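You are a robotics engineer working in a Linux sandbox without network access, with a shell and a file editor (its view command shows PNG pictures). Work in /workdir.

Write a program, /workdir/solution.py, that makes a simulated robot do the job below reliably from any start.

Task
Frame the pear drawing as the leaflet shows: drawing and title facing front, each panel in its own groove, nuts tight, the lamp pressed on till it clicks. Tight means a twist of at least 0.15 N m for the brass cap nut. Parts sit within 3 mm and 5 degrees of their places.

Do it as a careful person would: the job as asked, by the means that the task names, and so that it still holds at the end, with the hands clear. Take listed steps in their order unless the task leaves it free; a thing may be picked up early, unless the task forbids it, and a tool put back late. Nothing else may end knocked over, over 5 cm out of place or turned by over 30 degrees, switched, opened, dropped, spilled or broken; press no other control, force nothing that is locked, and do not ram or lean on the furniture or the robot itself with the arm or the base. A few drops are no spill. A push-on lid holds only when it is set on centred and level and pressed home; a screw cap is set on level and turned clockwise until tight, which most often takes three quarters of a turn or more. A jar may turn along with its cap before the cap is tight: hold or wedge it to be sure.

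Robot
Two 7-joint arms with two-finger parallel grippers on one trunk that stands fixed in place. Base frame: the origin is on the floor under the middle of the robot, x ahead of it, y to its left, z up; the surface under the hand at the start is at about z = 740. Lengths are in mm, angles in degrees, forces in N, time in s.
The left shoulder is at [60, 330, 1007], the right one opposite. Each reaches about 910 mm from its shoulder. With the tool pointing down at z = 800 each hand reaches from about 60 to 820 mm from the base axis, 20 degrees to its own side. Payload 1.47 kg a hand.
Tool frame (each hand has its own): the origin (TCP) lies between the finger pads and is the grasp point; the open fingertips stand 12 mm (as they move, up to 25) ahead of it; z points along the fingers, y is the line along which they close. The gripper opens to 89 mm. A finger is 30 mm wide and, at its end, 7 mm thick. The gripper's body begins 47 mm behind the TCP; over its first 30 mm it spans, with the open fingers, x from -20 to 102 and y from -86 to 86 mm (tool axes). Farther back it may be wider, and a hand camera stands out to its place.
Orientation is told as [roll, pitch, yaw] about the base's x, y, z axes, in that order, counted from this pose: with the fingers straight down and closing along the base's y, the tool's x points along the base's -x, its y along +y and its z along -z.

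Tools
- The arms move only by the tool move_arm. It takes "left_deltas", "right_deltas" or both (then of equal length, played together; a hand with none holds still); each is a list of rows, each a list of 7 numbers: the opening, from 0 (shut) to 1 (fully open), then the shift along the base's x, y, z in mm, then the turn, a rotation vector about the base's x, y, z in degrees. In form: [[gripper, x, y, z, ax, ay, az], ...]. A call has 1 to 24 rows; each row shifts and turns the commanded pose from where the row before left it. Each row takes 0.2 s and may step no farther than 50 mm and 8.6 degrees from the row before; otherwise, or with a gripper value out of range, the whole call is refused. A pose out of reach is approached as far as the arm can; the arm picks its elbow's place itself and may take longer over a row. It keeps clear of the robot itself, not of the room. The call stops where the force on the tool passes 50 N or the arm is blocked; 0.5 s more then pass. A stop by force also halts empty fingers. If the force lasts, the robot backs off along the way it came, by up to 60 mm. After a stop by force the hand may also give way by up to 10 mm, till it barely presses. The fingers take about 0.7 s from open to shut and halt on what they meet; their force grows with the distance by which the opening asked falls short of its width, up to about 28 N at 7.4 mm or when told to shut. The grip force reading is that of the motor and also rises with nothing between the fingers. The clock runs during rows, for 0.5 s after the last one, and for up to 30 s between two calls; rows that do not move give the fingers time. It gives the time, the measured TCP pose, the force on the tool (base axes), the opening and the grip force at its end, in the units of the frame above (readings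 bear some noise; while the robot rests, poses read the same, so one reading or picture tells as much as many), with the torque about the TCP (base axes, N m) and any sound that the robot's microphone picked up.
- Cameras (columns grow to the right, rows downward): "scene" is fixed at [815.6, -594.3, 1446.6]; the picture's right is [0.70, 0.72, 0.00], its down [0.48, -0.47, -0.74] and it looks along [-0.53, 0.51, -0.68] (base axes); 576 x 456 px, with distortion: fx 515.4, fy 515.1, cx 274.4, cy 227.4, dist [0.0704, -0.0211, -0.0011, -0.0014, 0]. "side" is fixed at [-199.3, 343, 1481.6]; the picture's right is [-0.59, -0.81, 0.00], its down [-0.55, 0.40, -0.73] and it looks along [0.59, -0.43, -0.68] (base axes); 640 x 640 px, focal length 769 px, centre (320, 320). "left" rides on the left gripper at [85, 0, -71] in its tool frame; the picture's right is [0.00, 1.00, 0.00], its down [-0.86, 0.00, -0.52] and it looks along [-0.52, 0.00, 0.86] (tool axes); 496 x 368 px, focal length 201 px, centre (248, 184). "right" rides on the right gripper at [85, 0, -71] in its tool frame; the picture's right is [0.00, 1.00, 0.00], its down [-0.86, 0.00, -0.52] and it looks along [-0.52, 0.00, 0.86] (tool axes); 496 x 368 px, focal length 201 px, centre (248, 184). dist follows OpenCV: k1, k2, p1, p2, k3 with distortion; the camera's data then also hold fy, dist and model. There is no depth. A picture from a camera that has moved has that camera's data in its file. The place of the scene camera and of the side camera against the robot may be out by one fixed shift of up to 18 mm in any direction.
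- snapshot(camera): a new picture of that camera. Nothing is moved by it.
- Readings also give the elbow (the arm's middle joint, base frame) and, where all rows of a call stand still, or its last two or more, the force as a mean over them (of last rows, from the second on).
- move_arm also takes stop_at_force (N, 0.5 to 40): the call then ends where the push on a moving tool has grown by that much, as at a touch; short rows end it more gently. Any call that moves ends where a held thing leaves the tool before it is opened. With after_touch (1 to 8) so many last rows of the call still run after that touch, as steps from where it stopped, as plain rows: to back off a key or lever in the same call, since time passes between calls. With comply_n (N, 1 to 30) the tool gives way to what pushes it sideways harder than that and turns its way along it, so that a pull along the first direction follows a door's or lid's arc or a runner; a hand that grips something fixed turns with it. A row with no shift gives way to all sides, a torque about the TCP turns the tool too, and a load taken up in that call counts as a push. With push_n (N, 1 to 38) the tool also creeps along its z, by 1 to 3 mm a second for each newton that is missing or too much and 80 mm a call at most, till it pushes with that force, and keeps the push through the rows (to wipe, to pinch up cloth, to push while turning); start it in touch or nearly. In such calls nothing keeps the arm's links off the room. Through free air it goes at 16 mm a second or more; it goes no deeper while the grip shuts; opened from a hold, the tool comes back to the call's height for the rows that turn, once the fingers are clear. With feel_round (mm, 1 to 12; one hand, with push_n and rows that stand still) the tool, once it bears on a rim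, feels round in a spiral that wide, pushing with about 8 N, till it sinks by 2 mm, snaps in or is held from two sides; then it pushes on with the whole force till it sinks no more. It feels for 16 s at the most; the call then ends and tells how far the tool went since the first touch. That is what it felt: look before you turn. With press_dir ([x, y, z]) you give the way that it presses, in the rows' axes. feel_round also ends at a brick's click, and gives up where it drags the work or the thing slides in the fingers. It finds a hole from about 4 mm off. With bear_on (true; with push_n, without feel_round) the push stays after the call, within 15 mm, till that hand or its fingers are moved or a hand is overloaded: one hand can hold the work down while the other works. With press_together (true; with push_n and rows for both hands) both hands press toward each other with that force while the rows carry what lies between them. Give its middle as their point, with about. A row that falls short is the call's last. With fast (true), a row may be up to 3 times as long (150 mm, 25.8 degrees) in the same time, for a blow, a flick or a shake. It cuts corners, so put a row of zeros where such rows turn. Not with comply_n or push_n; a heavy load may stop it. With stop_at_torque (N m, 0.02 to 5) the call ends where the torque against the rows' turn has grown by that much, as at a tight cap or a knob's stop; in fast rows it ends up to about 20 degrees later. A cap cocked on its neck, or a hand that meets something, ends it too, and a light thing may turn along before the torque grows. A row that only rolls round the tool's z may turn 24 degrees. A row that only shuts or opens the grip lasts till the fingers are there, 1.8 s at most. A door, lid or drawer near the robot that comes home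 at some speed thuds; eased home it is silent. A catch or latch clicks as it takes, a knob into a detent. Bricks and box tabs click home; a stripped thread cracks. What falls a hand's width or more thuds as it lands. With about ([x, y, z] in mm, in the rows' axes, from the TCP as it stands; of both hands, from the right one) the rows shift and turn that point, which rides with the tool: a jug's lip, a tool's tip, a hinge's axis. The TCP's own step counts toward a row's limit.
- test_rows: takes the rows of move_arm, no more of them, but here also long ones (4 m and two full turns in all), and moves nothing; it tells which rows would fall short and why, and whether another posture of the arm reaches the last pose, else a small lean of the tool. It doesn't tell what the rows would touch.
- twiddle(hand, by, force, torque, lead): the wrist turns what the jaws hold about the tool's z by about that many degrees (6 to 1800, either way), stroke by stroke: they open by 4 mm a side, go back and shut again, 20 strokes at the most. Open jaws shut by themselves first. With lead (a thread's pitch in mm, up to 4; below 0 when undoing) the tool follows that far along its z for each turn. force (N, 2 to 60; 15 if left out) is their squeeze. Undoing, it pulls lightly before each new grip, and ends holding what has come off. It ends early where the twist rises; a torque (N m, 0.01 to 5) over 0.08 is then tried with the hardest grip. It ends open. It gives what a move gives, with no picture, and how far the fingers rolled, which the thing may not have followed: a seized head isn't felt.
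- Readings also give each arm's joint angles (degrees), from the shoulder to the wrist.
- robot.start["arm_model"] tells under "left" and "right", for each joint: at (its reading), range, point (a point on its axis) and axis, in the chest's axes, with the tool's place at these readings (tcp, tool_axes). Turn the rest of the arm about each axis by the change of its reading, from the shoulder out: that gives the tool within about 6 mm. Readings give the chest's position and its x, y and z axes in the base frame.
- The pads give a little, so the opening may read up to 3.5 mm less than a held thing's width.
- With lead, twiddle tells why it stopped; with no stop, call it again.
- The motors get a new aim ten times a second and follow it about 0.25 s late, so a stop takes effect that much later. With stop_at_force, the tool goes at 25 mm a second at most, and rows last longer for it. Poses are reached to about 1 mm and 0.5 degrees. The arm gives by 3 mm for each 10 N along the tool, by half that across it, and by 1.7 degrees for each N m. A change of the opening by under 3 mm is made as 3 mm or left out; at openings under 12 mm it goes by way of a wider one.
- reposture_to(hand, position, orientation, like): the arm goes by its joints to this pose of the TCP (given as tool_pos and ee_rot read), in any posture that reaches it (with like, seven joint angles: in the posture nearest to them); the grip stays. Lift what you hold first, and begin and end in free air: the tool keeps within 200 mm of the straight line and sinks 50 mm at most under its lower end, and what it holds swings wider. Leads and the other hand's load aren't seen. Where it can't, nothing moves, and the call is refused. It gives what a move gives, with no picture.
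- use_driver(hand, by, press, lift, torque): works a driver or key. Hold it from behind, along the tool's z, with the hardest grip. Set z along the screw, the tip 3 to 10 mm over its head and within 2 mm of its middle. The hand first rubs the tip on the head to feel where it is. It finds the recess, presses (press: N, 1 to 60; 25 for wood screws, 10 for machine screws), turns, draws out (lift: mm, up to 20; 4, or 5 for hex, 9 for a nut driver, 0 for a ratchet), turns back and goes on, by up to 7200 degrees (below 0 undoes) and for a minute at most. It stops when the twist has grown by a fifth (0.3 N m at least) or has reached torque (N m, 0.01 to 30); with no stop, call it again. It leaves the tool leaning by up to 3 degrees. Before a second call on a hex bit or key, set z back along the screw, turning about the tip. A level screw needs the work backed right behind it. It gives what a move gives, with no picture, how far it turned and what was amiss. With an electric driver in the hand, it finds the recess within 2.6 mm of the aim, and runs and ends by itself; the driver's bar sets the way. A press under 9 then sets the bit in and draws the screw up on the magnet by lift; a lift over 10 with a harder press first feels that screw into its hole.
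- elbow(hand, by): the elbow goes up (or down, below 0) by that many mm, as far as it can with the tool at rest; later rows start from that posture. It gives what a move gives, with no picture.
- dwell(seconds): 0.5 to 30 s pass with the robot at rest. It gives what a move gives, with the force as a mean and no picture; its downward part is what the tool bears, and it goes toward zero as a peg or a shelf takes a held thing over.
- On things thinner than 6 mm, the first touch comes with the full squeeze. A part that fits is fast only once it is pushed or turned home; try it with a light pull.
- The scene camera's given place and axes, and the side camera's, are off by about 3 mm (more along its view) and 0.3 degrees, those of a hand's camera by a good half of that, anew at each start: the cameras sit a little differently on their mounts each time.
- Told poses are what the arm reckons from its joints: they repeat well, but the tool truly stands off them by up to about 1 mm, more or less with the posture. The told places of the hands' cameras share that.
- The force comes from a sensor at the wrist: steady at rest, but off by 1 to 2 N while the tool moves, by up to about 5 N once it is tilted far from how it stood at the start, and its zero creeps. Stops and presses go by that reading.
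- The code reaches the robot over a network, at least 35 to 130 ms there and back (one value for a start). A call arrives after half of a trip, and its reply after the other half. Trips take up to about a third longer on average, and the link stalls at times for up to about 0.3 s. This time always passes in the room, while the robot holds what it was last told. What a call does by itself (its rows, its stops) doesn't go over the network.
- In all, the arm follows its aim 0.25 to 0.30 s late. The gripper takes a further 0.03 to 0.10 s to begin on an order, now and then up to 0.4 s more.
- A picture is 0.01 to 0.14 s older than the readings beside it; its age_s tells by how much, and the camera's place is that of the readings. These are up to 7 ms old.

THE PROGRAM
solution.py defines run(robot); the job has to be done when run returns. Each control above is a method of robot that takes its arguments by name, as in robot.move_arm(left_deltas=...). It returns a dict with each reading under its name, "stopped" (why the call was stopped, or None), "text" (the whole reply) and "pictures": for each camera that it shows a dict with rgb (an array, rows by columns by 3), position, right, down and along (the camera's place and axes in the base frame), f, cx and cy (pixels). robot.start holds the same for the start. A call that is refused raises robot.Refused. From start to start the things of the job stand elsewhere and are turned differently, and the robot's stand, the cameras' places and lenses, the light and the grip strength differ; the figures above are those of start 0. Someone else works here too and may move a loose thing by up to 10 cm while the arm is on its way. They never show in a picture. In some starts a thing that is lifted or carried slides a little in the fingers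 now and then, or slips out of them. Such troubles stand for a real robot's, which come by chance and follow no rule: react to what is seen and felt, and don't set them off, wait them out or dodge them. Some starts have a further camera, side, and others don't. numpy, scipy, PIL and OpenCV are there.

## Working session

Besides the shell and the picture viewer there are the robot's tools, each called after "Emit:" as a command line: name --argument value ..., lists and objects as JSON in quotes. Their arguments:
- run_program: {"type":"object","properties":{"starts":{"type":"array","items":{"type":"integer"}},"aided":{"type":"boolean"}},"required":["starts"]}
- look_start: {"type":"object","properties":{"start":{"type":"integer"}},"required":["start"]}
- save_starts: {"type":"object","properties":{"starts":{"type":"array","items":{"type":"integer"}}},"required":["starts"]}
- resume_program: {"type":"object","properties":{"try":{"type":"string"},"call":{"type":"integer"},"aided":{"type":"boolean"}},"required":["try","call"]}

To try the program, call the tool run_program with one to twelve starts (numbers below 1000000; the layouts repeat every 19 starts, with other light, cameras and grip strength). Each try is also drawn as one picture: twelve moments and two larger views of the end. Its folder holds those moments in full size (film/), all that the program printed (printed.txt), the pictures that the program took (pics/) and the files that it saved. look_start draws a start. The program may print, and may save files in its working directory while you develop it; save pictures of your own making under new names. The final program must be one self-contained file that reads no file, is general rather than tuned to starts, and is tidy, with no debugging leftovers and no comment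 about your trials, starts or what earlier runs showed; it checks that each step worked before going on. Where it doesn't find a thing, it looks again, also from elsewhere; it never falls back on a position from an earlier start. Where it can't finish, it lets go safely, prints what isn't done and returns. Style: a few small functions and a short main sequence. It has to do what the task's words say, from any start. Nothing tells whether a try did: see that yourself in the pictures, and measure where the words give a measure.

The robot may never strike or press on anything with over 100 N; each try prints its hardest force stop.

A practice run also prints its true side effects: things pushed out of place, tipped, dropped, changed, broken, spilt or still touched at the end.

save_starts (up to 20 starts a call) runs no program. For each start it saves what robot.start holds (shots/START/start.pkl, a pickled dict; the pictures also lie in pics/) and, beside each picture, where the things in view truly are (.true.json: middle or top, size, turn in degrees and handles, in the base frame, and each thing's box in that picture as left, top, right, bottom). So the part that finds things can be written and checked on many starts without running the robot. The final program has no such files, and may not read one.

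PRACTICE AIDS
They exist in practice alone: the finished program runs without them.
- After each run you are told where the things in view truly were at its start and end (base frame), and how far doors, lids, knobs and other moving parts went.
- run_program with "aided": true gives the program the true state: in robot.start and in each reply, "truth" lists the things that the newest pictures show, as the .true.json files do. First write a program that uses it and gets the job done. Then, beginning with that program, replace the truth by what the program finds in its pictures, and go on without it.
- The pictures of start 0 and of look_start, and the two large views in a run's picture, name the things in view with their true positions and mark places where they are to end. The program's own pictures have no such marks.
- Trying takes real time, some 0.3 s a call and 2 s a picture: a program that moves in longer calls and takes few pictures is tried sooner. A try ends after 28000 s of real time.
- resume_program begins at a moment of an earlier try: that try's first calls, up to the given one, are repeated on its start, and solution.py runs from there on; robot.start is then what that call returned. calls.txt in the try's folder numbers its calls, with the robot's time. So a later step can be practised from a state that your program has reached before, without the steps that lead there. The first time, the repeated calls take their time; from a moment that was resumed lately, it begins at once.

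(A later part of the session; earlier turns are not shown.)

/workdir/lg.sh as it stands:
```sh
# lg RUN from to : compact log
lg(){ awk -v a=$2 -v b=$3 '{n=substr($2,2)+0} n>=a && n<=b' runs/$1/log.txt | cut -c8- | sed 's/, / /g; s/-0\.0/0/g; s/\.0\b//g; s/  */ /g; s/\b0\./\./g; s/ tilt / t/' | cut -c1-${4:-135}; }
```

Emit:
run_program --starts '[19,21,23,24,26,27,28,29,31,32,33,37]'

```text
start 19: the program ran to its end; ended at 1536 s after 677 calls; force stops 0; side effects: none; picture: runs/028_start19/film.png
truly, at the start (base frame, mm): short bottom rail middle [213.0, -72.0, 754.0], turned -90.0 degrees; grooved post middle [253.0, -424.0, 757.0], turned 179.0 degrees; grooved post middle [548.0, -137.0, 751.0], turned -164.0 degrees; clear pane middle [423.0, 190.0, 824.0], turned -90.0 degrees; window mount middle [337.0, 190.0, 824.0], turned -90.0 degrees; pear drawing middle [378.0, 190.0, 824.0], turned -90.0 degrees; backing board middle [468.0, 190.0, 824.0], turned -90.0 degrees; long top rail middle [270.0, -240.0, 767.0], turned -90.0 degrees; lamp arm middle [455.0, -450.0, 778.0], turned -90.0 degrees; title plate middle [260.0, 195.0, 763.0], turned -90.0 degrees; brass cap nut middle [370.0, -295.0, 756.0], turned -90.0 degrees; brass cap nut middle [371.0, -335.0, 756.0], turned 113.0 degrees; picture lamp middle [347.0, -432.0, 754.0], turned -56.0 degrees; frame plinth middle [400.0, -95.0, 762.0], turned -90.0 degrees; framing leaflet middle [692.0, -107.0, 873.0], turned -78.0 degrees; green parts board middle [365.0, -95.0, 758.0], turned -90.0 degrees
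truly, at the end (base frame, mm): short bottom rail middle [405.0, -95.0, 776.0], turned -90.0 degrees; grooved post middle [405.0, -201.0, 857.0], turned 89.0 degrees; grooved post middle [405.0, 10.0, 857.0], turned -91.0 degrees; clear pane middle [394.0, -95.0, 858.0], turned -90.0 degrees; window mount middle [401.0, -95.0, 858.0], turned -90.0 degrees; pear drawing middle [409.0, -95.0, 858.0], turned -90.0 degrees; backing board middle [416.0, -95.0, 858.0], turned -90.0 degrees; long top rail middle [405.0, -95.0, 954.0], turned -90.0 degrees; lamp arm middle [385.0, -95.0, 978.0], turned -90.0 degrees; title plate middle [260.0, 195.0, 763.0], turned -90.0 degrees; brass cap nut middle [405.0, 10.0, 959.0], turned -63.0 degrees; brass cap nut middle [405.0, -201.0, 959.0], turned 78.0 degrees; picture lamp middle [365.0, -95.0, 1005.0], turned 92.0 degrees
Trouble: it found no way there; nothing moved
Trouble: the right hand didn't get through: out of reach
Trouble: the right hand didn't get through: out of reach
Trouble: the right hand didn't get through: out of reach
Trouble: the right hand didn't get through: out of reach
Trouble: the right hand didn't get through: out of reach
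Trouble: the right hand didn't get through: out of reach
Trouble: the right hand didn't get through: out of reach
Trouble: the right hand didn't get through: out of reach
Trouble: it found no way there; nothing moved
Not done: title

start 21: the program ran to its end; ended at 1582 s after 782 calls; force stops 0; side effects: none; picture: runs/028_start21/film.png
truly, at the start (base frame, mm): short bottom rail middle [305.0, 217.0, 753.0], turned 83.0 degrees; grooved post middle [595.0, -227.0, 779.0], turned 179.0 degrees; grooved post middle [611.0, -249.0, 757.0], turned -4.0 degrees; clear pane middle [523.0, 240.0, 824.0], turned -90.0 degrees; window mount middle [437.0, 240.0, 824.0], turned -90.0 degrees; pear drawing middle [478.0, 240.0, 824.0], turned -90.0 degrees; backing board middle [568.0, 240.0, 824.0], turned -90.0 degrees; long top rail middle [370.0, -190.0, 767.0], turned -90.0 degrees; lamp arm middle [555.0, -400.0, 778.0], turned -90.0 degrees; title plate middle [360.0, 245.0, 763.0], turned -90.0 degrees; brass cap nut middle [470.0, -245.0, 756.0], turned -90.0 degrees; brass cap nut middle [470.0, -305.0, 756.0], turned -90.0 degrees; picture lamp middle [448.0, -366.0, 754.0], turned -158.0 degrees; frame plinth middle [500.0, -45.0, 762.0], turned -90.0 degrees; green parts board middle [465.0, -45.0, 758.0], turned -90.0 degrees; framing leaflet middle [779.0, -62.0, 873.0], turned -94.0 degrees
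truly, at the end (base frame, mm): short bottom rail middle [504.0, -44.0, 776.0], turned 90.0 degrees; grooved post middle [504.0, 62.0, 857.0], turned -91.0 degrees; grooved post middle [504.0, -150.0, 857.0], turned 89.0 degrees; clear pane middle [493.0, -45.0, 858.0], turned -90.0 degrees; window mount middle [500.0, -45.0, 858.0], turned -90.0 degrees; pear drawing middle [508.0, -45.0, 858.0], turned -90.0 degrees; backing board middle [515.0, -45.0, 858.0], turned -90.0 degrees; long top rail middle [504.0, -44.0, 954.0], turned -90.0 degrees; lamp arm middle [484.0, -43.0, 978.0], turned -90.0 degrees; title plate middle [437.0, -59.0, 747.0], turned -91.0 degrees; brass cap nut middle [504.0, 61.0, 959.0], turned -90.0 degrees; brass cap nut middle [504.0, -150.0, 959.0], turned -87.0 degrees; picture lamp middle [465.0, -43.0, 1005.0], turned -88.0 degrees
Trouble: the post doesn't go into its seat
Trouble: the title slipped out of the fingers
Trouble: no hand can take the title
Trouble: no hand can take the title
Trouble: the fingers missed the title
Trouble: the title is no longer where it was
Trouble: the fingers missed the title
Trouble: no hand can take the title
Trouble: the fingers missed the title
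Trouble: the fingers missed the title
Not done: title

start 23: the program ran to its end; ended at 1771 s after 968 calls; force stops 0; side effects: none; picture: runs/028_start23/film.png
truly, at the start (base frame, mm): short bottom rail middle [305.0, 153.0, 752.0], turned 88.0 degrees; grooved post middle [598.0, -439.0, 757.0], turned 102.0 degrees; grooved post middle [491.0, -394.0, 849.0], turned -40.0 degrees; clear pane middle [523.0, 240.0, 824.0], turned -90.0 degrees; window mount middle [437.0, 240.0, 824.0], turned -90.0 degrees; pear drawing middle [478.0, 240.0, 824.0], turned -90.0 degrees; backing board middle [568.0, 240.0, 824.0], turned -90.0 degrees; long top rail middle [370.0, -190.0, 767.0], turned -90.0 degrees; lamp arm middle [555.0, -400.0, 778.0], turned -90.0 degrees; title plate middle [360.0, 245.0, 763.0], turned -90.0 degrees; brass cap nut middle [470.0, -245.0, 756.0], turned -90.0 degrees; brass cap nut middle [470.0, -305.0, 756.0], turned -90.0 degrees; picture lamp middle [420.0, -380.0, 754.0], turned -90.0 degrees; frame plinth middle [500.0, -45.0, 762.0], turned -90.0 degrees; green parts board middle [465.0, -45.0, 758.0], turned -90.0 degrees; framing leaflet middle [769.0, 23.0, 873.0], turned -87.0 degrees
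truly, at the end (base frame, mm): short bottom rail middle [431.0, -89.0, 776.0], turned 92.0 degrees; grooved post middle [425.0, 16.0, 866.0], turned -89.0 degrees; grooved post middle [434.0, -195.0, 864.0], turned 92.0 degrees; clear pane middle [419.0, -90.0, 858.0], turned -88.0 degrees; window mount middle [426.0, -90.0, 858.0], turned -88.0 degrees; pear drawing middle [434.0, -89.0, 858.0], turned -88.0 degrees; backing board middle [441.0, -89.0, 858.0], turned -88.0 degrees; long top rail middle [427.0, -91.0, 962.0], turned -88.0 degrees; lamp arm middle [407.0, -92.0, 985.0], turned -87.0 degrees; title plate middle [337.0, -6.0, 759.0], turned -120.0 degrees; brass cap nut middle [423.0, 15.0, 968.0], turned -67.0 degrees; brass cap nut middle [432.0, -196.0, 966.0], turned -83.0 degrees; picture lamp middle [387.0, -94.0, 1012.0], turned -86.0 degrees
Trouble: the title doesn't go into its seat
Trouble: the fingers missed the title
Trouble: the title is not in sight
Trouble: the fingers missed the title
Trouble: the fingers missed the title
Trouble: the title is no longer where it was
Trouble: the fingers missed the title
Trouble: the fingers missed the title
Trouble: the fingers missed the title
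Trouble: the fingers missed the title
Not done: title

start 24: the program ran to its end; ended at 1109 s after 499 calls; force stops 0; side effects: none; picture: runs/028_start24/film.png
truly, at the start (base frame, mm): short bottom rail middle [367.0, 34.0, 754.0], turned -103.0 degrees; grooved post middle [689.0, -286.0, 818.0], turned 172.0 degrees; grooved post middle [679.0, -381.0, 828.0], turned 63.0 degrees; clear pane middle [523.0, 190.0, 824.0], turned -90.0 degrees; window mount middle [437.0, 190.0, 824.0], turned -90.0 degrees; pear drawing middle [478.0, 190.0, 824.0], turned -90.0 degrees; backing board middle [568.0, 190.0, 824.0], turned -90.0 degrees; long top rail middle [370.0, -240.0, 767.0], turned -90.0 degrees; lamp arm middle [555.0, -450.0, 778.0], turned -90.0 degrees; title plate middle [360.0, 195.0, 763.0], turned -90.0 degrees; brass cap nut middle [470.0, -295.0, 756.0], turned -90.0 degrees; brass cap nut middle [470.0, -355.0, 756.0], turned -90.0 degrees; picture lamp middle [417.0, -448.0, 754.0], turned 8.0 degrees; frame plinth middle [500.0, -95.0, 762.0], turned -90.0 degrees; green parts board middle [465.0, -95.0, 758.0], turned -90.0 degrees
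truly, at the end (base frame, mm): short bottom rail middle [505.0, -95.0, 776.0], turned -90.0 degrees; grooved post middle [505.0, 11.0, 857.0], turned -91.0 degrees; grooved post middle [505.0, -201.0, 857.0], turned 89.0 degrees; clear pane middle [494.0, -95.0, 858.0], turned -90.0 degrees; window mount middle [501.0, -94.0, 858.0], turned -90.0 degrees; pear drawing middle [509.0, -95.0, 858.0], turned -90.0 degrees; backing board middle [516.0, -96.0, 858.0], turned -90.0 degrees; long top rail middle [505.0, -94.0, 954.0], turned -90.0 degrees; lamp arm middle [485.0, -94.0, 978.0], turned -90.0 degrees; title plate middle [469.0, -94.0, 774.0], turned -90.0 degrees; brass cap nut middle [505.0, 11.0, 959.0], turned -86.0 degrees; brass cap nut middle [505.0, -201.0, 959.0], turned -84.0 degrees; picture lamp middle [466.0, -94.0, 1005.0], turned 91.0 degrees
Trouble: the right hand didn't get through: out of reach
The drawing is framed.

start 26: the program ran to its end; ended at 1025 s after 448 calls; force stops 0; side effects: none; picture: runs/028_start26/film.png
truly, at the start (base frame, mm): short bottom rail middle [559.0, -4.0, 754.0], turned -81.0 degrees; grooved post middle [266.0, -233.0, 757.0], turned -1.0 degrees; grooved post middle [378.0, -273.0, 775.0], turned -34.0 degrees; clear pane middle [473.0, 240.0, 824.0], turned -90.0 degrees; window mount middle [387.0, 240.0, 824.0], turned -90.0 degrees; pear drawing middle [428.0, 240.0, 824.0], turned -90.0 degrees; backing board middle [518.0, 240.0, 824.0], turned -90.0 degrees; long top rail middle [320.0, -190.0, 767.0], turned -90.0 degrees; lamp arm middle [505.0, -400.0, 778.0], turned -90.0 degrees; title plate middle [310.0, 245.0, 763.0], turned -90.0 degrees; brass cap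 nut middle [420.0, -245.0, 756.0], turned -90.0 degrees; picture lamp middle [370.0, -380.0, 754.0], turned -90.0 degrees; frame plinth middle [450.0, -45.0, 762.0], turned -90.0 degrees; green parts board middle [415.0, -45.0, 758.0], turned -90.0 degrees; framing leaflet middle [745.0, 40.0, 873.0], turned -100.0 degrees
truly, at the end (base frame, mm): short bottom rail middle [455.0, -45.0, 776.0], turned -90.0 degrees; grooved post middle [455.0, -151.0, 857.0], turned 89.0 degrees; grooved post middle [455.0, 61.0, 857.0], turned -91.0 degrees; clear pane middle [444.0, -45.0, 858.0], turned -90.0 degrees; window mount middle [451.0, -45.0, 858.0], turned -90.0 degrees; pear drawing middle [459.0, -45.0, 858.0], turned -90.0 degrees; backing board middle [466.0, -45.0, 858.0], turned -90.0 degrees; long top rail middle [455.0, -45.0, 954.0], turned -90.0 degrees; lamp arm middle [435.0, -45.0, 978.0], turned -90.0 degrees; title plate middle [419.0, -45.0, 774.0], turned -90.0 degrees; brass cap nut middle [455.0, -151.0, 959.0], turned -115.0 degrees; brass cap nut middle [455.0, 61.0, 959.0], turned -82.0 degrees; picture lamp middle [416.0, -45.0, 1005.0], turned -89.0 degrees
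Trouble: no hand can take the nut
The drawing is framed.

start 27: the program ran to its end; ended at 1560 s after 631 calls; force stops 0; side effects: none; picture: runs/028_start27/film.png
truly, at the start (base frame, mm): short bottom rail middle [320.0, 115.0, 754.0], turned -90.0 degrees; grooved post middle [517.0, -389.0, 757.0], turned 115.0 degrees; grooved post middle [467.0, -289.0, 849.0], turned 116.0 degrees; clear pane middle [477.0, 290.0, 824.0], turned -90.0 degrees; window mount middle [387.0, 290.0, 824.0], turned -90.0 degrees; pear drawing middle [432.0, 290.0, 824.0], turned -90.0 degrees; backing board middle [522.0, 290.0, 824.0], turned -90.0 degrees; long top rail middle [292.0, -173.0, 767.0], turned 103.0 degrees; lamp arm middle [505.0, -350.0, 778.0], turned -90.0 degrees; title plate middle [310.0, 295.0, 763.0], turned -90.0 degrees; brass cap nut middle [420.0, -195.0, 756.0], turned -90.0 degrees; brass cap nut middle [420.0, -255.0, 756.0], turned -90.0 degrees; picture lamp middle [373.0, -347.0, 754.0], turned 21.0 degrees; frame plinth middle [450.0, 5.0, 762.0], turned -90.0 degrees; green parts board middle [415.0, 5.0, 758.0], turned -90.0 degrees; framing leaflet middle [707.0, 63.0, 873.0], turned -98.0 degrees
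truly, at the end (base frame, mm): short bottom rail middle [455.0, 5.0, 776.0], turned -90.0 degrees; grooved post middle [455.0, -101.0, 857.0], turned 89.0 degrees; grooved post middle [455.0, 111.0, 857.0], turned -91.0 degrees; clear pane middle [444.0, 4.0, 858.0], turned -90.0 degrees; window mount middle [451.0, 5.0, 858.0], turned -90.0 degrees; pear drawing middle [459.0, 5.0, 858.0], turned -90.0 degrees; backing board middle [466.0, 5.0, 858.0], turned -90.0 degrees; long top rail middle [455.0, 5.0, 954.0], turned 90.0 degrees; lamp arm middle [435.0, 5.0, 978.0], turned -90.0 degrees; title plate middle [315.0, 5.0, 759.0], turned -105.0 degrees; brass cap nut middle [455.0, 111.0, 959.0], turned -78.0 degrees; brass cap nut middle [455.0, -101.0, 959.0], turned -85.0 degrees; picture lamp middle [416.0, 5.0, 1005.0], turned 90.0 degrees
Trouble: the fingers missed the nut
Trouble: the right hand didn't get through: out of reach
Trouble: the fingers missed the title
Trouble: the fingers missed the title
Trouble: the fingers missed the title
Trouble: the fingers missed the title
Trouble: the fingers missed the title
Trouble: the fingers missed the title
Trouble: the fingers missed the title
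Trouble: the fingers missed the title
Not done: title

start 28: the program ran to its end; ended at 1634 s after 681 calls; force stops 0; side effects: none; picture: runs/028_start28/film.png
truly, at the start (base frame, mm): short bottom rail middle [246.0, 42.0, 754.0], turned -109.0 degrees; grooved post middle [592.0, -297.0, 815.0], turned 54.0 degrees; grooved post middle [591.0, -223.0, 816.0], turned -175.0 degrees; clear pane middle [423.0, 240.0, 824.0], turned -90.0 degrees; window mount middle [337.0, 240.0, 824.0], turned -90.0 degrees; pear drawing middle [378.0, 240.0, 824.0], turned -90.0 degrees; backing board middle [468.0, 240.0, 824.0], turned -90.0 degrees; long top rail middle [266.0, -342.0, 767.0], turned -88.0 degrees; lamp arm middle [455.0, -400.0, 778.0], turned -90.0 degrees; title plate middle [260.0, 245.0, 763.0], turned -90.0 degrees; brass cap nut middle [370.0, -245.0, 756.0], turned -90.0 degrees; brass cap nut middle [370.0, -305.0, 756.0], turned -90.0 degrees; picture lamp middle [320.0, -380.0, 754.0], turned -90.0 degrees; frame plinth middle [400.0, -45.0, 762.0], turned -90.0 degrees; framing leaflet middle [675.0, -87.0, 873.0], turned -86.0 degrees; green parts board middle [365.0, -45.0, 758.0], turned -90.0 degrees
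truly, at the end (base frame, mm): short bottom rail middle [405.0, -45.0, 776.0], turned -90.0 degrees; grooved post middle [405.0, -151.0, 857.0], turned 89.0 degrees; grooved post middle [405.0, 61.0, 857.0], turned -91.0 degrees; clear pane middle [394.0, -44.0, 858.0], turned -90.0 degrees; window mount middle [401.0, -44.0, 858.0], turned -90.0 degrees; pear drawing middle [409.0, -45.0, 858.0], turned -90.0 degrees; backing board middle [416.0, -45.0, 858.0], turned -90.0 degrees; long top rail middle [405.0, -45.0, 954.0], turned -89.0 degrees; lamp arm middle [385.0, -45.0, 978.0], turned -89.0 degrees; title plate middle [264.0, -60.0, 759.0], turned -60.0 degrees; brass cap nut middle [405.0, 61.0, 959.0], turned -79.0 degrees; brass cap nut middle [405.0, -151.0, 959.0], turned -86.0 degrees; picture lamp middle [366.0, -45.0, 1005.0], turned -89.0 degrees
Trouble: the left hand didn't get through: out of reach
Trouble: the fingers missed the title
Trouble: the fingers missed the title
Trouble: the title is not in sight
Trouble: it found no way there; nothing moved
Trouble: the fingers missed the title
Trouble: no hand can take the title
Trouble: the fingers missed the title
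Trouble: the fingers missed the title
Trouble: the fingers missed the title
Not done: title

start 29: the program ran to its end; ended at 1204 s after 541 calls; force stops 0; side effects: none; picture: runs/028_start29/film.png
truly, at the start (base frame, mm): short bottom rail middle [259.0, 149.0, 753.0], turned -90.0 degrees; grooved post middle [515.0, -205.0, 853.0], turned -90.0 degrees; grooved post middle [436.0, -355.0, 757.0], turned 130.0 degrees; clear pane middle [473.0, 290.0, 824.0], turned -90.0 degrees; window mount middle [387.0, 290.0, 824.0], turned -90.0 degrees; pear drawing middle [428.0, 290.0, 824.0], turned -90.0 degrees; backing board middle [518.0, 290.0, 824.0], turned -90.0 degrees; long top rail middle [320.0, -140.0, 767.0], turned -90.0 degrees; lamp arm middle [505.0, -350.0, 778.0], turned -90.0 degrees; title plate middle [310.0, 295.0, 763.0], turned -90.0 degrees; brass cap nut middle [420.0, -195.0, 756.0], turned -90.0 degrees; brass cap nut middle [433.0, -253.0, 756.0], turned 134.0 degrees; picture lamp middle [370.0, -330.0, 754.0], turned -90.0 degrees; frame plinth middle [450.0, 5.0, 762.0], turned -90.0 degrees; green parts board middle [415.0, 5.0, 758.0], turned -90.0 degrees; framing leaflet middle [714.0, 131.0, 873.0], turned -93.0 degrees
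truly, at the end (base frame, mm): short bottom rail middle [455.0, 5.0, 776.0], turned -90.0 degrees; grooved post middle [455.0, -100.0, 857.0], turned 89.0 degrees; grooved post middle [455.0, 111.0, 857.0], turned -91.0 degrees; clear pane middle [444.0, 5.0, 858.0], turned -90.0 degrees; window mount middle [451.0, 5.0, 858.0], turned -90.0 degrees; pear drawing middle [459.0, 5.0, 858.0], turned -90.0 degrees; backing board middle [466.0, 5.0, 858.0], turned -90.0 degrees; long top rail middle [455.0, 5.0, 954.0], turned -90.0 degrees; lamp arm middle [435.0, 5.0, 978.0], turned -90.0 degrees; title plate middle [419.0, 6.0, 774.0], turned -91.0 degrees; brass cap nut middle [455.0, 110.0, 959.0], turned -71.0 degrees; brass cap nut middle [455.0, -100.0, 959.0], turned 138.0 degrees; picture lamp middle [415.0, 5.0, 1005.0], turned -89.0 degrees
Trouble: the short rail slipped out of the fingers
Trouble: the post slipped out of the fingers
The drawing is framed.

start 31: the program ran to its end; ended at 1117 s after 552 calls; force stops 1, the hardest at 95 N; side effects: frame plate is still touched; picture: runs/028_start31/film.png
truly, at the start (base frame, mm): short bottom rail middle [238.0, 121.0, 754.0], turned 92.0 degrees; grooved post middle [408.0, -237.0, 849.0], turned 169.0 degrees; grooved post middle [318.0, -199.0, 757.0], turned -168.0 degrees; clear pane middle [423.0, 290.0, 824.0], turned -90.0 degrees; window mount middle [337.0, 290.0, 824.0], turned -90.0 degrees; pear drawing middle [378.0, 290.0, 824.0], turned -90.0 degrees; backing board middle [468.0, 290.0, 824.0], turned -90.0 degrees; long top rail middle [270.0, -140.0, 767.0], turned -90.0 degrees; lamp arm middle [455.0, -350.0, 778.0], turned -90.0 degrees; title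 plate middle [260.0, 295.0, 763.0], turned -90.0 degrees; brass cap nut middle [370.0, -195.0, 756.0], turned -90.0 degrees; brass cap nut middle [370.0, -255.0, 756.0], turned -90.0 degrees; picture lamp middle [353.0, -319.0, 754.0], turned 30.0 degrees; framing leaflet middle [703.0, 84.0, 873.0], turned -79.0 degrees; frame plinth middle [400.0, 5.0, 762.0], turned -90.0 degrees; green parts board middle [365.0, 5.0, 758.0], turned -90.0 degrees
truly, at the end (base frame, mm): short bottom rail middle [405.0, 6.0, 776.0], turned 90.0 degrees; grooved post middle [405.0, -100.0, 857.0], turned 89.0 degrees; grooved post middle [405.0, 111.0, 857.0], turned -91.0 degrees; clear pane middle [394.0, 6.0, 858.0], turned -90.0 degrees; window mount middle [401.0, 6.0, 858.0], turned -90.0 degrees; pear drawing middle [409.0, 5.0, 858.0], turned -90.0 degrees; backing board middle [416.0, 5.0, 858.0], turned -90.0 degrees; long top rail middle [404.0, 6.0, 954.0], turned -90.0 degrees; lamp arm middle [385.0, 6.0, 978.0], turned -90.0 degrees; title plate middle [369.0, 5.0, 810.0], turned -90.0 degrees; brass cap nut middle [405.0, 111.0, 959.0], turned -80.0 degrees; brass cap nut middle [405.0, -100.0, 959.0], turned -85.0 degrees; picture lamp middle [365.0, 6.0, 1005.0], turned 90.0 degrees; frame plinth middle [400.0, 5.0, 762.0], turned -90.0 degrees; green parts board middle [365.0, 5.0, 758.0], turned -90.0 degrees; framing leaflet middle [703.0, 84.0, 873.0], turned -79.0 degrees
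Trouble: the right hand didn't get through: stopped in row 3 (right hand): the force on the tool passed its limit at 95 N (the readings are from after the stop); the commanded pose is now the measured one
Trouble: there is no place to put the title down
Trouble: there is no place to put the title down
Trouble: there is no place to put the title down
Trouble: there is no place to put the title down
Trouble: there is no place to put the title down
Trouble: there is no place to put the title down
Trouble: there is no place to put the title down
Trouble: there is no place to put the title down
Trouble: there is no place to put the title down
Trouble: there is no place to put the title down
Trouble: there is no place to put the title down
Not done: title

start 32: the program ran to its end; ended at 1508 s after 743 calls; force stops 0; side effects: none; picture: runs/028_start32/film.png
truly, at the start (base frame, mm): short bottom rail middle [596.0, 179.0, 754.0], turned -102.0 degrees; grooved post middle [421.0, -48.0, 849.0], turned 155.0 degrees; grooved post middle [572.0, -213.0, 766.0], turned -90.0 degrees; clear pane middle [523.0, 390.0, 824.0], turned -90.0 degrees; window mount middle [437.0, 390.0, 824.0], turned -90.0 degrees; pear drawing middle [478.0, 390.0, 824.0], turned -90.0 degrees; backing board middle [568.0, 390.0, 824.0], turned -90.0 degrees; long top rail middle [370.0, -40.0, 767.0], turned -90.0 degrees; lamp arm middle [555.0, -250.0, 778.0], turned -89.0 degrees; title plate middle [360.0, 395.0, 763.0], turned -90.0 degrees; brass cap nut middle [470.0, -95.0, 756.0], turned -90.0 degrees; brass cap nut middle [470.0, -155.0, 756.0], turned -90.0 degrees; picture lamp middle [420.0, -230.0, 754.0], turned -90.0 degrees; frame plinth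 middle [500.0, 105.0, 762.0], turned -90.0 degrees; green parts board middle [465.0, 105.0, 758.0], turned -90.0 degrees
truly, at the end (base frame, mm): short bottom rail middle [505.0, 105.0, 776.0], turned -90.0 degrees; grooved post middle [403.0, -435.0, 760.0], turned 2.0 degrees; grooved post middle [614.0, -429.0, 760.0], turned -178.0 degrees; clear pane middle [508.0, -434.0, 771.0], turned -178.0 degrees; window mount middle [509.0, -434.0, 764.0], turned -178.0 degrees; pear drawing middle [509.0, -434.0, 756.0], turned -178.0 degrees; backing board middle [509.0, -431.0, 749.0], turned -178.0 degrees; long top rail middle [511.0, -529.0, 760.0], turned -178.0 degrees; lamp arm middle [511.0, -554.0, 779.0], turned -180.0 degrees; title plate middle [469.0, 105.0, 774.0], turned 90.0 degrees; brass cap nut middle [406.0, -537.0, 760.0], turned -178.0 degrees; brass cap nut middle [617.0, -531.0, 760.0], turned -178.0 degrees; picture lamp middle [511.0, -582.0, 798.0], turned -180.0 degrees
Trouble: no hand can take the post
Trouble: the title doesn't go home
Trouble: the fingers missed the title
Trouble: the title is no longer where it was
The drawing is framed.

start 33: the program ran to its end; ended at 1902 s after 972 calls; force stops 0; side effects: none; picture: runs/028_start33/film.png
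truly, at the start (base frame, mm): short bottom rail middle [298.0, 148.0, 754.0], turned -123.0 degrees; grooved post middle [464.0, -37.0, 779.0], turned -131.0 degrees; grooved post middle [372.0, -171.0, 849.0], turned 152.0 degrees; clear pane middle [473.0, 340.0, 824.0], turned -90.0 degrees; window mount middle [387.0, 340.0, 824.0], turned -90.0 degrees; pear drawing middle [428.0, 340.0, 824.0], turned -90.0 degrees; backing board middle [518.0, 340.0, 824.0], turned -90.0 degrees; long top rail middle [320.0, -90.0, 767.0], turned -90.0 degrees; lamp arm middle [505.0, -300.0, 778.0], turned -90.0 degrees; title plate middle [310.0, 345.0, 763.0], turned -90.0 degrees; brass cap nut middle [420.0, -145.0, 756.0], turned -90.0 degrees; brass cap nut middle [420.0, -205.0, 756.0], turned -90.0 degrees; picture lamp middle [370.0, -280.0, 754.0], turned -90.0 degrees; frame plinth middle [450.0, 55.0, 762.0], turned -90.0 degrees; green parts board middle [415.0, 55.0, 758.0], turned -90.0 degrees; framing leaflet middle [707.0, -50.0, 873.0], turned -86.0 degrees
truly, at the end (base frame, mm): short bottom rail middle [455.0, 55.0, 776.0], turned -90.0 degrees; grooved post middle [457.0, -51.0, 857.0], turned 90.0 degrees; grooved post middle [455.0, 161.0, 857.0], turned -90.0 degrees; clear pane middle [445.0, 55.0, 858.0], turned -89.0 degrees; window mount middle [452.0, 54.0, 858.0], turned -89.0 degrees; pear drawing middle [460.0, 55.0, 858.0], turned -89.0 degrees; backing board middle [467.0, 55.0, 858.0], turned -89.0 degrees; long top rail middle [456.0, 55.0, 954.0], turned -89.0 degrees; lamp arm middle [436.0, 54.0, 978.0], turned -89.0 degrees; title plate middle [295.0, -17.0, 747.0], turned -106.0 degrees; brass cap nut middle [458.0, -51.0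, 959.0], turned -139.0 degrees; brass cap nut middle [456.0, 161.0, 959.0], turned -78.0 degrees; picture lamp middle [417.0, 54.0, 1006.0], turned -92.0 degrees
Trouble: the title doesn't go into its seat
Trouble: the fingers missed the title
Trouble: the fingers missed the title
Trouble: no hand can take the title
Trouble: no hand can take the title
Trouble: the fingers missed the title
Trouble: the fingers missed the title
Trouble: the fingers missed the title
Trouble: the fingers missed the title
Trouble: the fingers missed the title
Not done: title

start 37: the program ran to its end; ended at 1254 s after 1091 calls; force stops 0; side effects: none; picture: runs/028_start37/film.png
truly, at the start (base frame, mm): short bottom rail middle [475.0, 238.0, 754.0], turned -90.0 degrees; grooved post middle [682.0, -171.0, 849.0], turned 146.0 degrees; grooved post middle [720.0, -320.0, 766.0], turned 95.0 degrees; clear pane middle [673.0, 290.0, 824.0], turned -90.0 degrees; window mount middle [587.0, 290.0, 824.0], turned -90.0 degrees; pear drawing middle [628.0, 290.0, 824.0], turned -90.0 degrees; backing board middle [718.0, 290.0, 824.0], turned -90.0 degrees; long top rail middle [520.0, -140.0, 767.0], turned -90.0 degrees; lamp arm middle [706.0, -351.0, 778.0], turned -87.0 degrees; title plate middle [510.0, 295.0, 763.0], turned -90.0 degrees; brass cap nut middle [620.0, -195.0, 756.0], turned -90.0 degrees; brass cap nut middle [620.0, -255.0, 756.0], turned -90.0 degrees; picture lamp middle [591.0, -337.0, 754.0], turned 100.0 degrees; frame plinth middle [650.0, 5.0, 762.0], turned -90.0 degrees; green parts board middle [615.0, 5.0, 758.0], turned -90.0 degrees
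truly, at the end (base frame, mm): short bottom rail middle [655.0, 5.0, 776.0], turned -90.0 degrees; grooved post middle [655.0, 111.0, 857.0], turned -90.0 degrees; grooved post middle [655.0, -101.0, 857.0], turned -90.0 degrees; clear pane middle [675.0, 290.0, 824.0], turned -90.0 degrees; window mount middle [585.0, 290.0, 824.0], turned -90.0 degrees; pear drawing middle [630.0, 290.0, 824.0], turned -90.0 degrees; backing board middle [720.0, 291.0, 824.0], turned -90.0 degrees; long top rail middle [520.0, -140.0, 767.0], turned -90.0 degrees; lamp arm middle [705.0, -350.0, 778.0], turned -90.0 degrees; title plate middle [510.0, 295.0, 763.0], turned -90.0 degrees; brass cap nut middle [620.0, -195.0, 756.0], turned -90.0 degrees; brass cap nut middle [620.0, -255.0, 756.0], turned -90.0 degrees; picture lamp middle [591.0, -337.0, 754.0], turned 100.0 degrees
Trouble: the backing board doesn't go into its seat
Trouble: the left hand didn't get through: out of reach
Trouble: the backing board doesn't go into its seat
Trouble: the backing board doesn't go into its seat
Trouble: the backing board doesn't go into its seat
Trouble: the left hand didn't get through: out of reach
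Trouble: the backing board doesn't go into its seat
Trouble: the backing board doesn't go into its seat
Trouble: the left hand didn't get through: out of reach
Trouble: the backing board doesn't go into its seat
Not done: backing board, pear drawing, window mount, clear pane, long rail, nut, nut, lamp arm, lamp, title
```

```bash
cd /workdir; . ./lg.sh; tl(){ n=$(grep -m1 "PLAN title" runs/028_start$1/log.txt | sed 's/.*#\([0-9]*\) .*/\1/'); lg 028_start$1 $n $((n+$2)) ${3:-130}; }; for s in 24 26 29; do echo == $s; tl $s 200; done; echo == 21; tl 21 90
```

```text
== 24
#388 PLAN title right c52 w60 lean 45/45 tip[8 0 22] to title [469 -95 760] (4s real 2197)
#392 ! right move_arm [309.1 192.5 861] [.1 -.1 -.4] [.01 03 .03] None {'right hand out of reach approached as far as the arm can'
#392 >>> Trouble: the right hand didn't get through: out of reach
#411 survey 8 [500.7 -94.2] [('title' [360 196 763])]
#411 PLAN title right c52 w60 lean 45/45 tip[8 0 22] to title [470 -94 760] (0s real 2244)
#415 seen [-1.1 -1.4 -.9 .1 -.1 -.1] support .78
#419 seen [-.1 -.3 -.4 .4 0 0] support .83
#427 meas d [1.6 -.2 -.1 -.2 -.6 0] goal [-.2 .2 -.2] off [1.7 -.9 31.5 -.4 -.3 -.1] sup [.44 .65] 
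#430 meas d [.3 .1 -1.5 .1 1.7 0] goal [-.1 .2 -.1] off [.1 .7 13.7 .4 1.6 0] sup [.54 .79] 
#433 meas d [-.1 -.3 .5 0 -.5 0] goal [0 .3 -.2] off [-.6 0 14.3 -.1 -.3 0] sup [.52 .86] 
#434 dip aim [0 .3 -.2] foot [.7 .3 6.2] F [-.2 -.1 0]
#436 meas d [-1.9 .2 -.7 0 .4 0] goal [-.2 .2 0] off [-1 .2 5.4 .2 -.1 0] sup [.33 .34] 
#439 meas d [1.8 -.1 .6 0 -2.2 0] goal [-.1 .3 -.1] off [.2 -.8 15 -.2 -2.1 0] sup [.31 .87] 
#442 meas d [0 .1 .6 0 .4 0] goal [-.2 .2 -.2] off [0 .2 33.2 .2 -.1 0] sup [.28 .57] 
#445 meas d [0 -.2 -.5 0 .5 -.1] goal [-.1 .3 -.1] off [.3 .3 13.9 .2 .4 .1] sup [.31 .82] 
#446 dip aim [-.1 .3 -.1] foot [.4 .7 6] F [-.1 -.1 .6]
#448 meas d [-1.9 -.1 .9 0 -.2 0] goal [-.1 .1 0] off [-1.5 .4 6.9 .3 .2 .1] sup [.33 .63] 
#451 meas d [2.2 .4 -.8 0 .2 0] goal [-.1 .1 -.1] off [-.1 -.6 13 .3 .4 .1] sup [.43 .81] 
#452 dip aim [0 -.5 -.1] foot [.6 .5 6.2] F [-.1 -.3 .3]
#454 meas d [-2.3 -.2 -.6 0 2.3 0] goal [-.1 0 .2] off [-1.5 .4 5.4 .2 2.7 .1] sup [.33 .48] 
#457 meas d [2.1 0 .8 0 -2.2 0] goal [-.2 .1 -.1] off [0 -.1 15.3 .2 .4 0] sup [.36 .59] 
#458 dip aim [.4 .8 -.1] foot [1 1.3 6.3] F [-.2 -.4 .4]
#460 meas d [-2.2 0 -.4 0 .6 0] goal [-.1 0 0] off [-1.1 1.2 5.9 .3 1 .1] sup [.29 .75] 
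#463 meas d [2 .1 .2 .1 -.6 0] goal [-.1 .4 -.1] off [.2 0 14.1 .2 .4 0] sup [.35 .8] 
#464 dip aim [-1.1 .2 -.1] foot [-.7 1 6.3] F [-.2 -.3 .2]
#466 meas d [-2.1 -.1 .2 0 .6 0] goal [.2 0 -.1] off [-3.1 .9 6.6 .3 1 .1] sup [.33 .61] 
#469 meas d [-.3 -.4 .3 0 .1 0] goal [-.1 .4 -.2] off [-3.5 0 14.6 .3 1.1 0] sup [.4 .61] 
#472 meas d [2.9 .7 -.3 -.1 -.7 0] goal [-.2 .2 -.2] off [2.7 .9 32.2 0 -.5 0] sup [.46 .66] 
#475 meas d [-.9 -.2 .4 .1 .4 0] goal [0 .3 -.2] off [-.3 -.1 14.4 .1 .3 0] sup [.35 .71] 
#476 dip aim [1 -.4 -.2] foot [.4 -.6 6.6] F [-.6 -.5 -.3]
#478 meas d [-1.2 -.1 -.8 0 .4 0] goal [-.1 0 .1] off [-.6 -.7 5.7 .1 .8 .1] sup [.32 .69] 
#481 meas d [1.7 0 .4 0 -.8 0] goal [-.1 .3 -.2] off [1.3 -.9 14.6 .2 0 0] sup [.35 .67] 
#482 dip aim [-.4 1.6 -.2] foot [-.1 1.8 6.4] F [-.2 -.2 .4]
#484 meas d [-2.3 -.1 -.6 0 .8 0] goal [-.1 .1 .1] off [-2.2 1.6 5.7 .1 .8 .1] sup [.33 .77] 
#487 meas d [2.2 .2 .6 0 -.8 0] goal [-.1 .3 -.2] off [-.2 1.3 14.3 .2 0 0] sup [.41 .72] 
#488 dip aim [-.7 -1 -.2] foot [-.7 -1 -.3] F [-.6 -.7 3.1]
#490 meas d [-1 0 -1 -.1 .5 0] goal [-.1 .2 -.1] off [-1.6 -1.2 -1.2 0 .4 .1] sup [.04 .73] 
#495 meas d [1.5 .4 .2 -.3 .1 -.4] goal [-.1 .2 -.2] off [0 -.7 -1 -.4 .3 -.4] sup [.67 .63] 
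#499 >>> The drawing is framed.
== 26
#388 PLAN title left c63 w3 lean 0/0 tip[0 0 13] to rest [326 -5 746] (33s real 2177)
#392 seen [.8 -.4 0 .1 .1 0] support .78
#396 seen [.5 -.1 0 0 .1 .1] support .71
#407 meas d [-1.7 1.3 -1.2 -.6 -.2 -.1] goal [0 0 0] off [-1.1 1.2 22.9 -.8 -.6 .3] sup [.58 .45] 
#410 meas d [.1 -.2 .2 -.2 -.1 0] goal [0 0 0] off [-.3 .3 6.3 -.3 0 -.2] sup [.44 .46] 
#411 dip aim [0 0 0] foot [.4 -.8 -1] F [-.3 1.5 3.8]
#413 meas d [.7 .3 -.8 .2 .1 .1] goal [0 0 0] off [1.1 -.5 -1.8 -.1 .1 -.1] sup [.63 .53] 
#417 meas d [-.7 -.3 .2 .5 -.3 -.1] goal [0 0 0] off [.4 -.8 -1.6 .4 -.2 -.2] sup [.67 .38] 
#417 PLAN title left c49 w60 lean 45/45 tip[8 0 22] to title [419 -45 760] (1s real 2271)
#422 seen [2 -1 1 -.5 -.4 .2] support .82
#426 seen [1.6 .5 .5 .2 0 -.1] support .71
#434 meas d [.6 .2 .1 0 .2 0] goal [.1 -.1 .1] off [.6 0 33.7 -.1 .2 -.1] sup [.72 .3] 
#437 meas d [-2 -.2 .5 -.2 .1 0] goal [.1 0 .1] off [-2.1 -1 13.9 -.3 .3 .1] sup [.71 .33] 
#438 dip aim [.1 0 .1] foot [0 -.3 1] F [.9 -.8 .7]
#440 meas d [.1 0 .1 .1 -.1 0] goal [-.2 0 0] off [.3 -.2 1 -.2 .3 .1] sup [.6 0] 
#445 meas d [-.8 .2 .5 .1 -.4 0] goal [.1 0 -.1] off [-.7 -.2 1.5 -.1 -.5 0] sup [.84 .86] 
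#448 >>> The drawing is framed.
== 29
#482 PLAN title left c63 w3 lean 0/0 tip[0 0 13] to rest [325 45 746] (18s real 2383)
#486 seen [0 -.3 0 0 -.2 .5] support .72
#490 seen [.2 0 0 0 -.1 .1] support .50
#499 meas d [-.3 .4 1.3 .4 -.2 0] goal [0 0 0] off [-.9 -.1 26.3 .3 -.1 -.1] sup [.53 .64] 
#502 meas d [-.3 -.7 .6 0 0 0] goal [0 0 0] off [.2 -.1 5.9 .4 -.2 -.1] sup [.49 .66] 
#503 dip aim [0 0 0] foot [.4 -.2 .8] F [-.1 0 .6]
#505 meas d [.9 1.3 -.7 -.8 .4 0] goal [0 0 0] off [1.3 1.2 .1 -.5 .2 -.1] sup [.53 .64] 
#509 meas d [-.6 -.5 .6 .6 .5 .6] goal [0 0 0] off [.7 .7 .7 .1 .7 .5] sup [.77 .71] 
#509 PLAN title right c48 w60 lean 44/45 tip[8 0 22] to title [419 5 760] (1s real 2467)
#515 seen [.8 -1 -.1 0 -.2 -.1] support .74
#519 seen [.1 -.8 .1 -.2 .1 -.2] support .86
#527 meas d [1.5 -.1 -.8 .1 -.2 0] goal [-.1 0 0] off [1.4 .2 32.3 .2 -.1 .2] sup [.18 .78] 
#530 meas d [.2 .2 -.3 0 .1 0] goal [.3 0 -.1] off [-.3 .7 14.3 .1 -.2 .1] sup [.4 .64] 
#531 dip aim [.3 0 -.1] foot [1.8 .4 1] F [2.6 0 -.3]
#533 meas d [-1 -.5 -.3 -.1 .8 0] goal [-.2 .1 0] off [.9 -.2 .8 .1 .4 .2] sup [.08 .75] 
#538 meas d [-1.3 0 1 .2 .1 -.2] goal [-.1 0 -.1] off [-.3 -.2 1.7 0 0 -.4] sup [.41 .65] 
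#541 >>> The drawing is framed.
== 21
#589 PLAN title right c60 w60 lean 30/30 tip[3 0 19] to title [468 -45 760] (1s real 2523)
#594 seen [.7 .8 .1 .1 0 -.1] support .73
#598 seen [.4 -.2 .3 -.1 0 0] support .72
#601 ! right move_arm [460.9 -44.8 830.2] [.1 .1 .4] [03 .05 .02] stopped in row 18 (right hand): the held thing left the tool; th
#601 >>> Trouble: the title slipped out of the fingers
#620 survey 8 [499.1 -46] [('title' [437 -60 747])]
#620 >>> Trouble: no hand can take the title
#638 survey 8 [498.7 -44.8] [('title' [435 -59 747])]
#638 >>> Trouble: no hand can take the title
#656 survey 8 [499.7 -45.2] [('title' [359 245 763])]
#656 PLAN title left c63 w3 lean 0/0 tip[0 0 13] to rest [374 11 746] (19s real 2745)
#659 seen [1.3 -.1 0 0 .1 -.4] support .45
#662 >>> Trouble: the fingers missed the title
```

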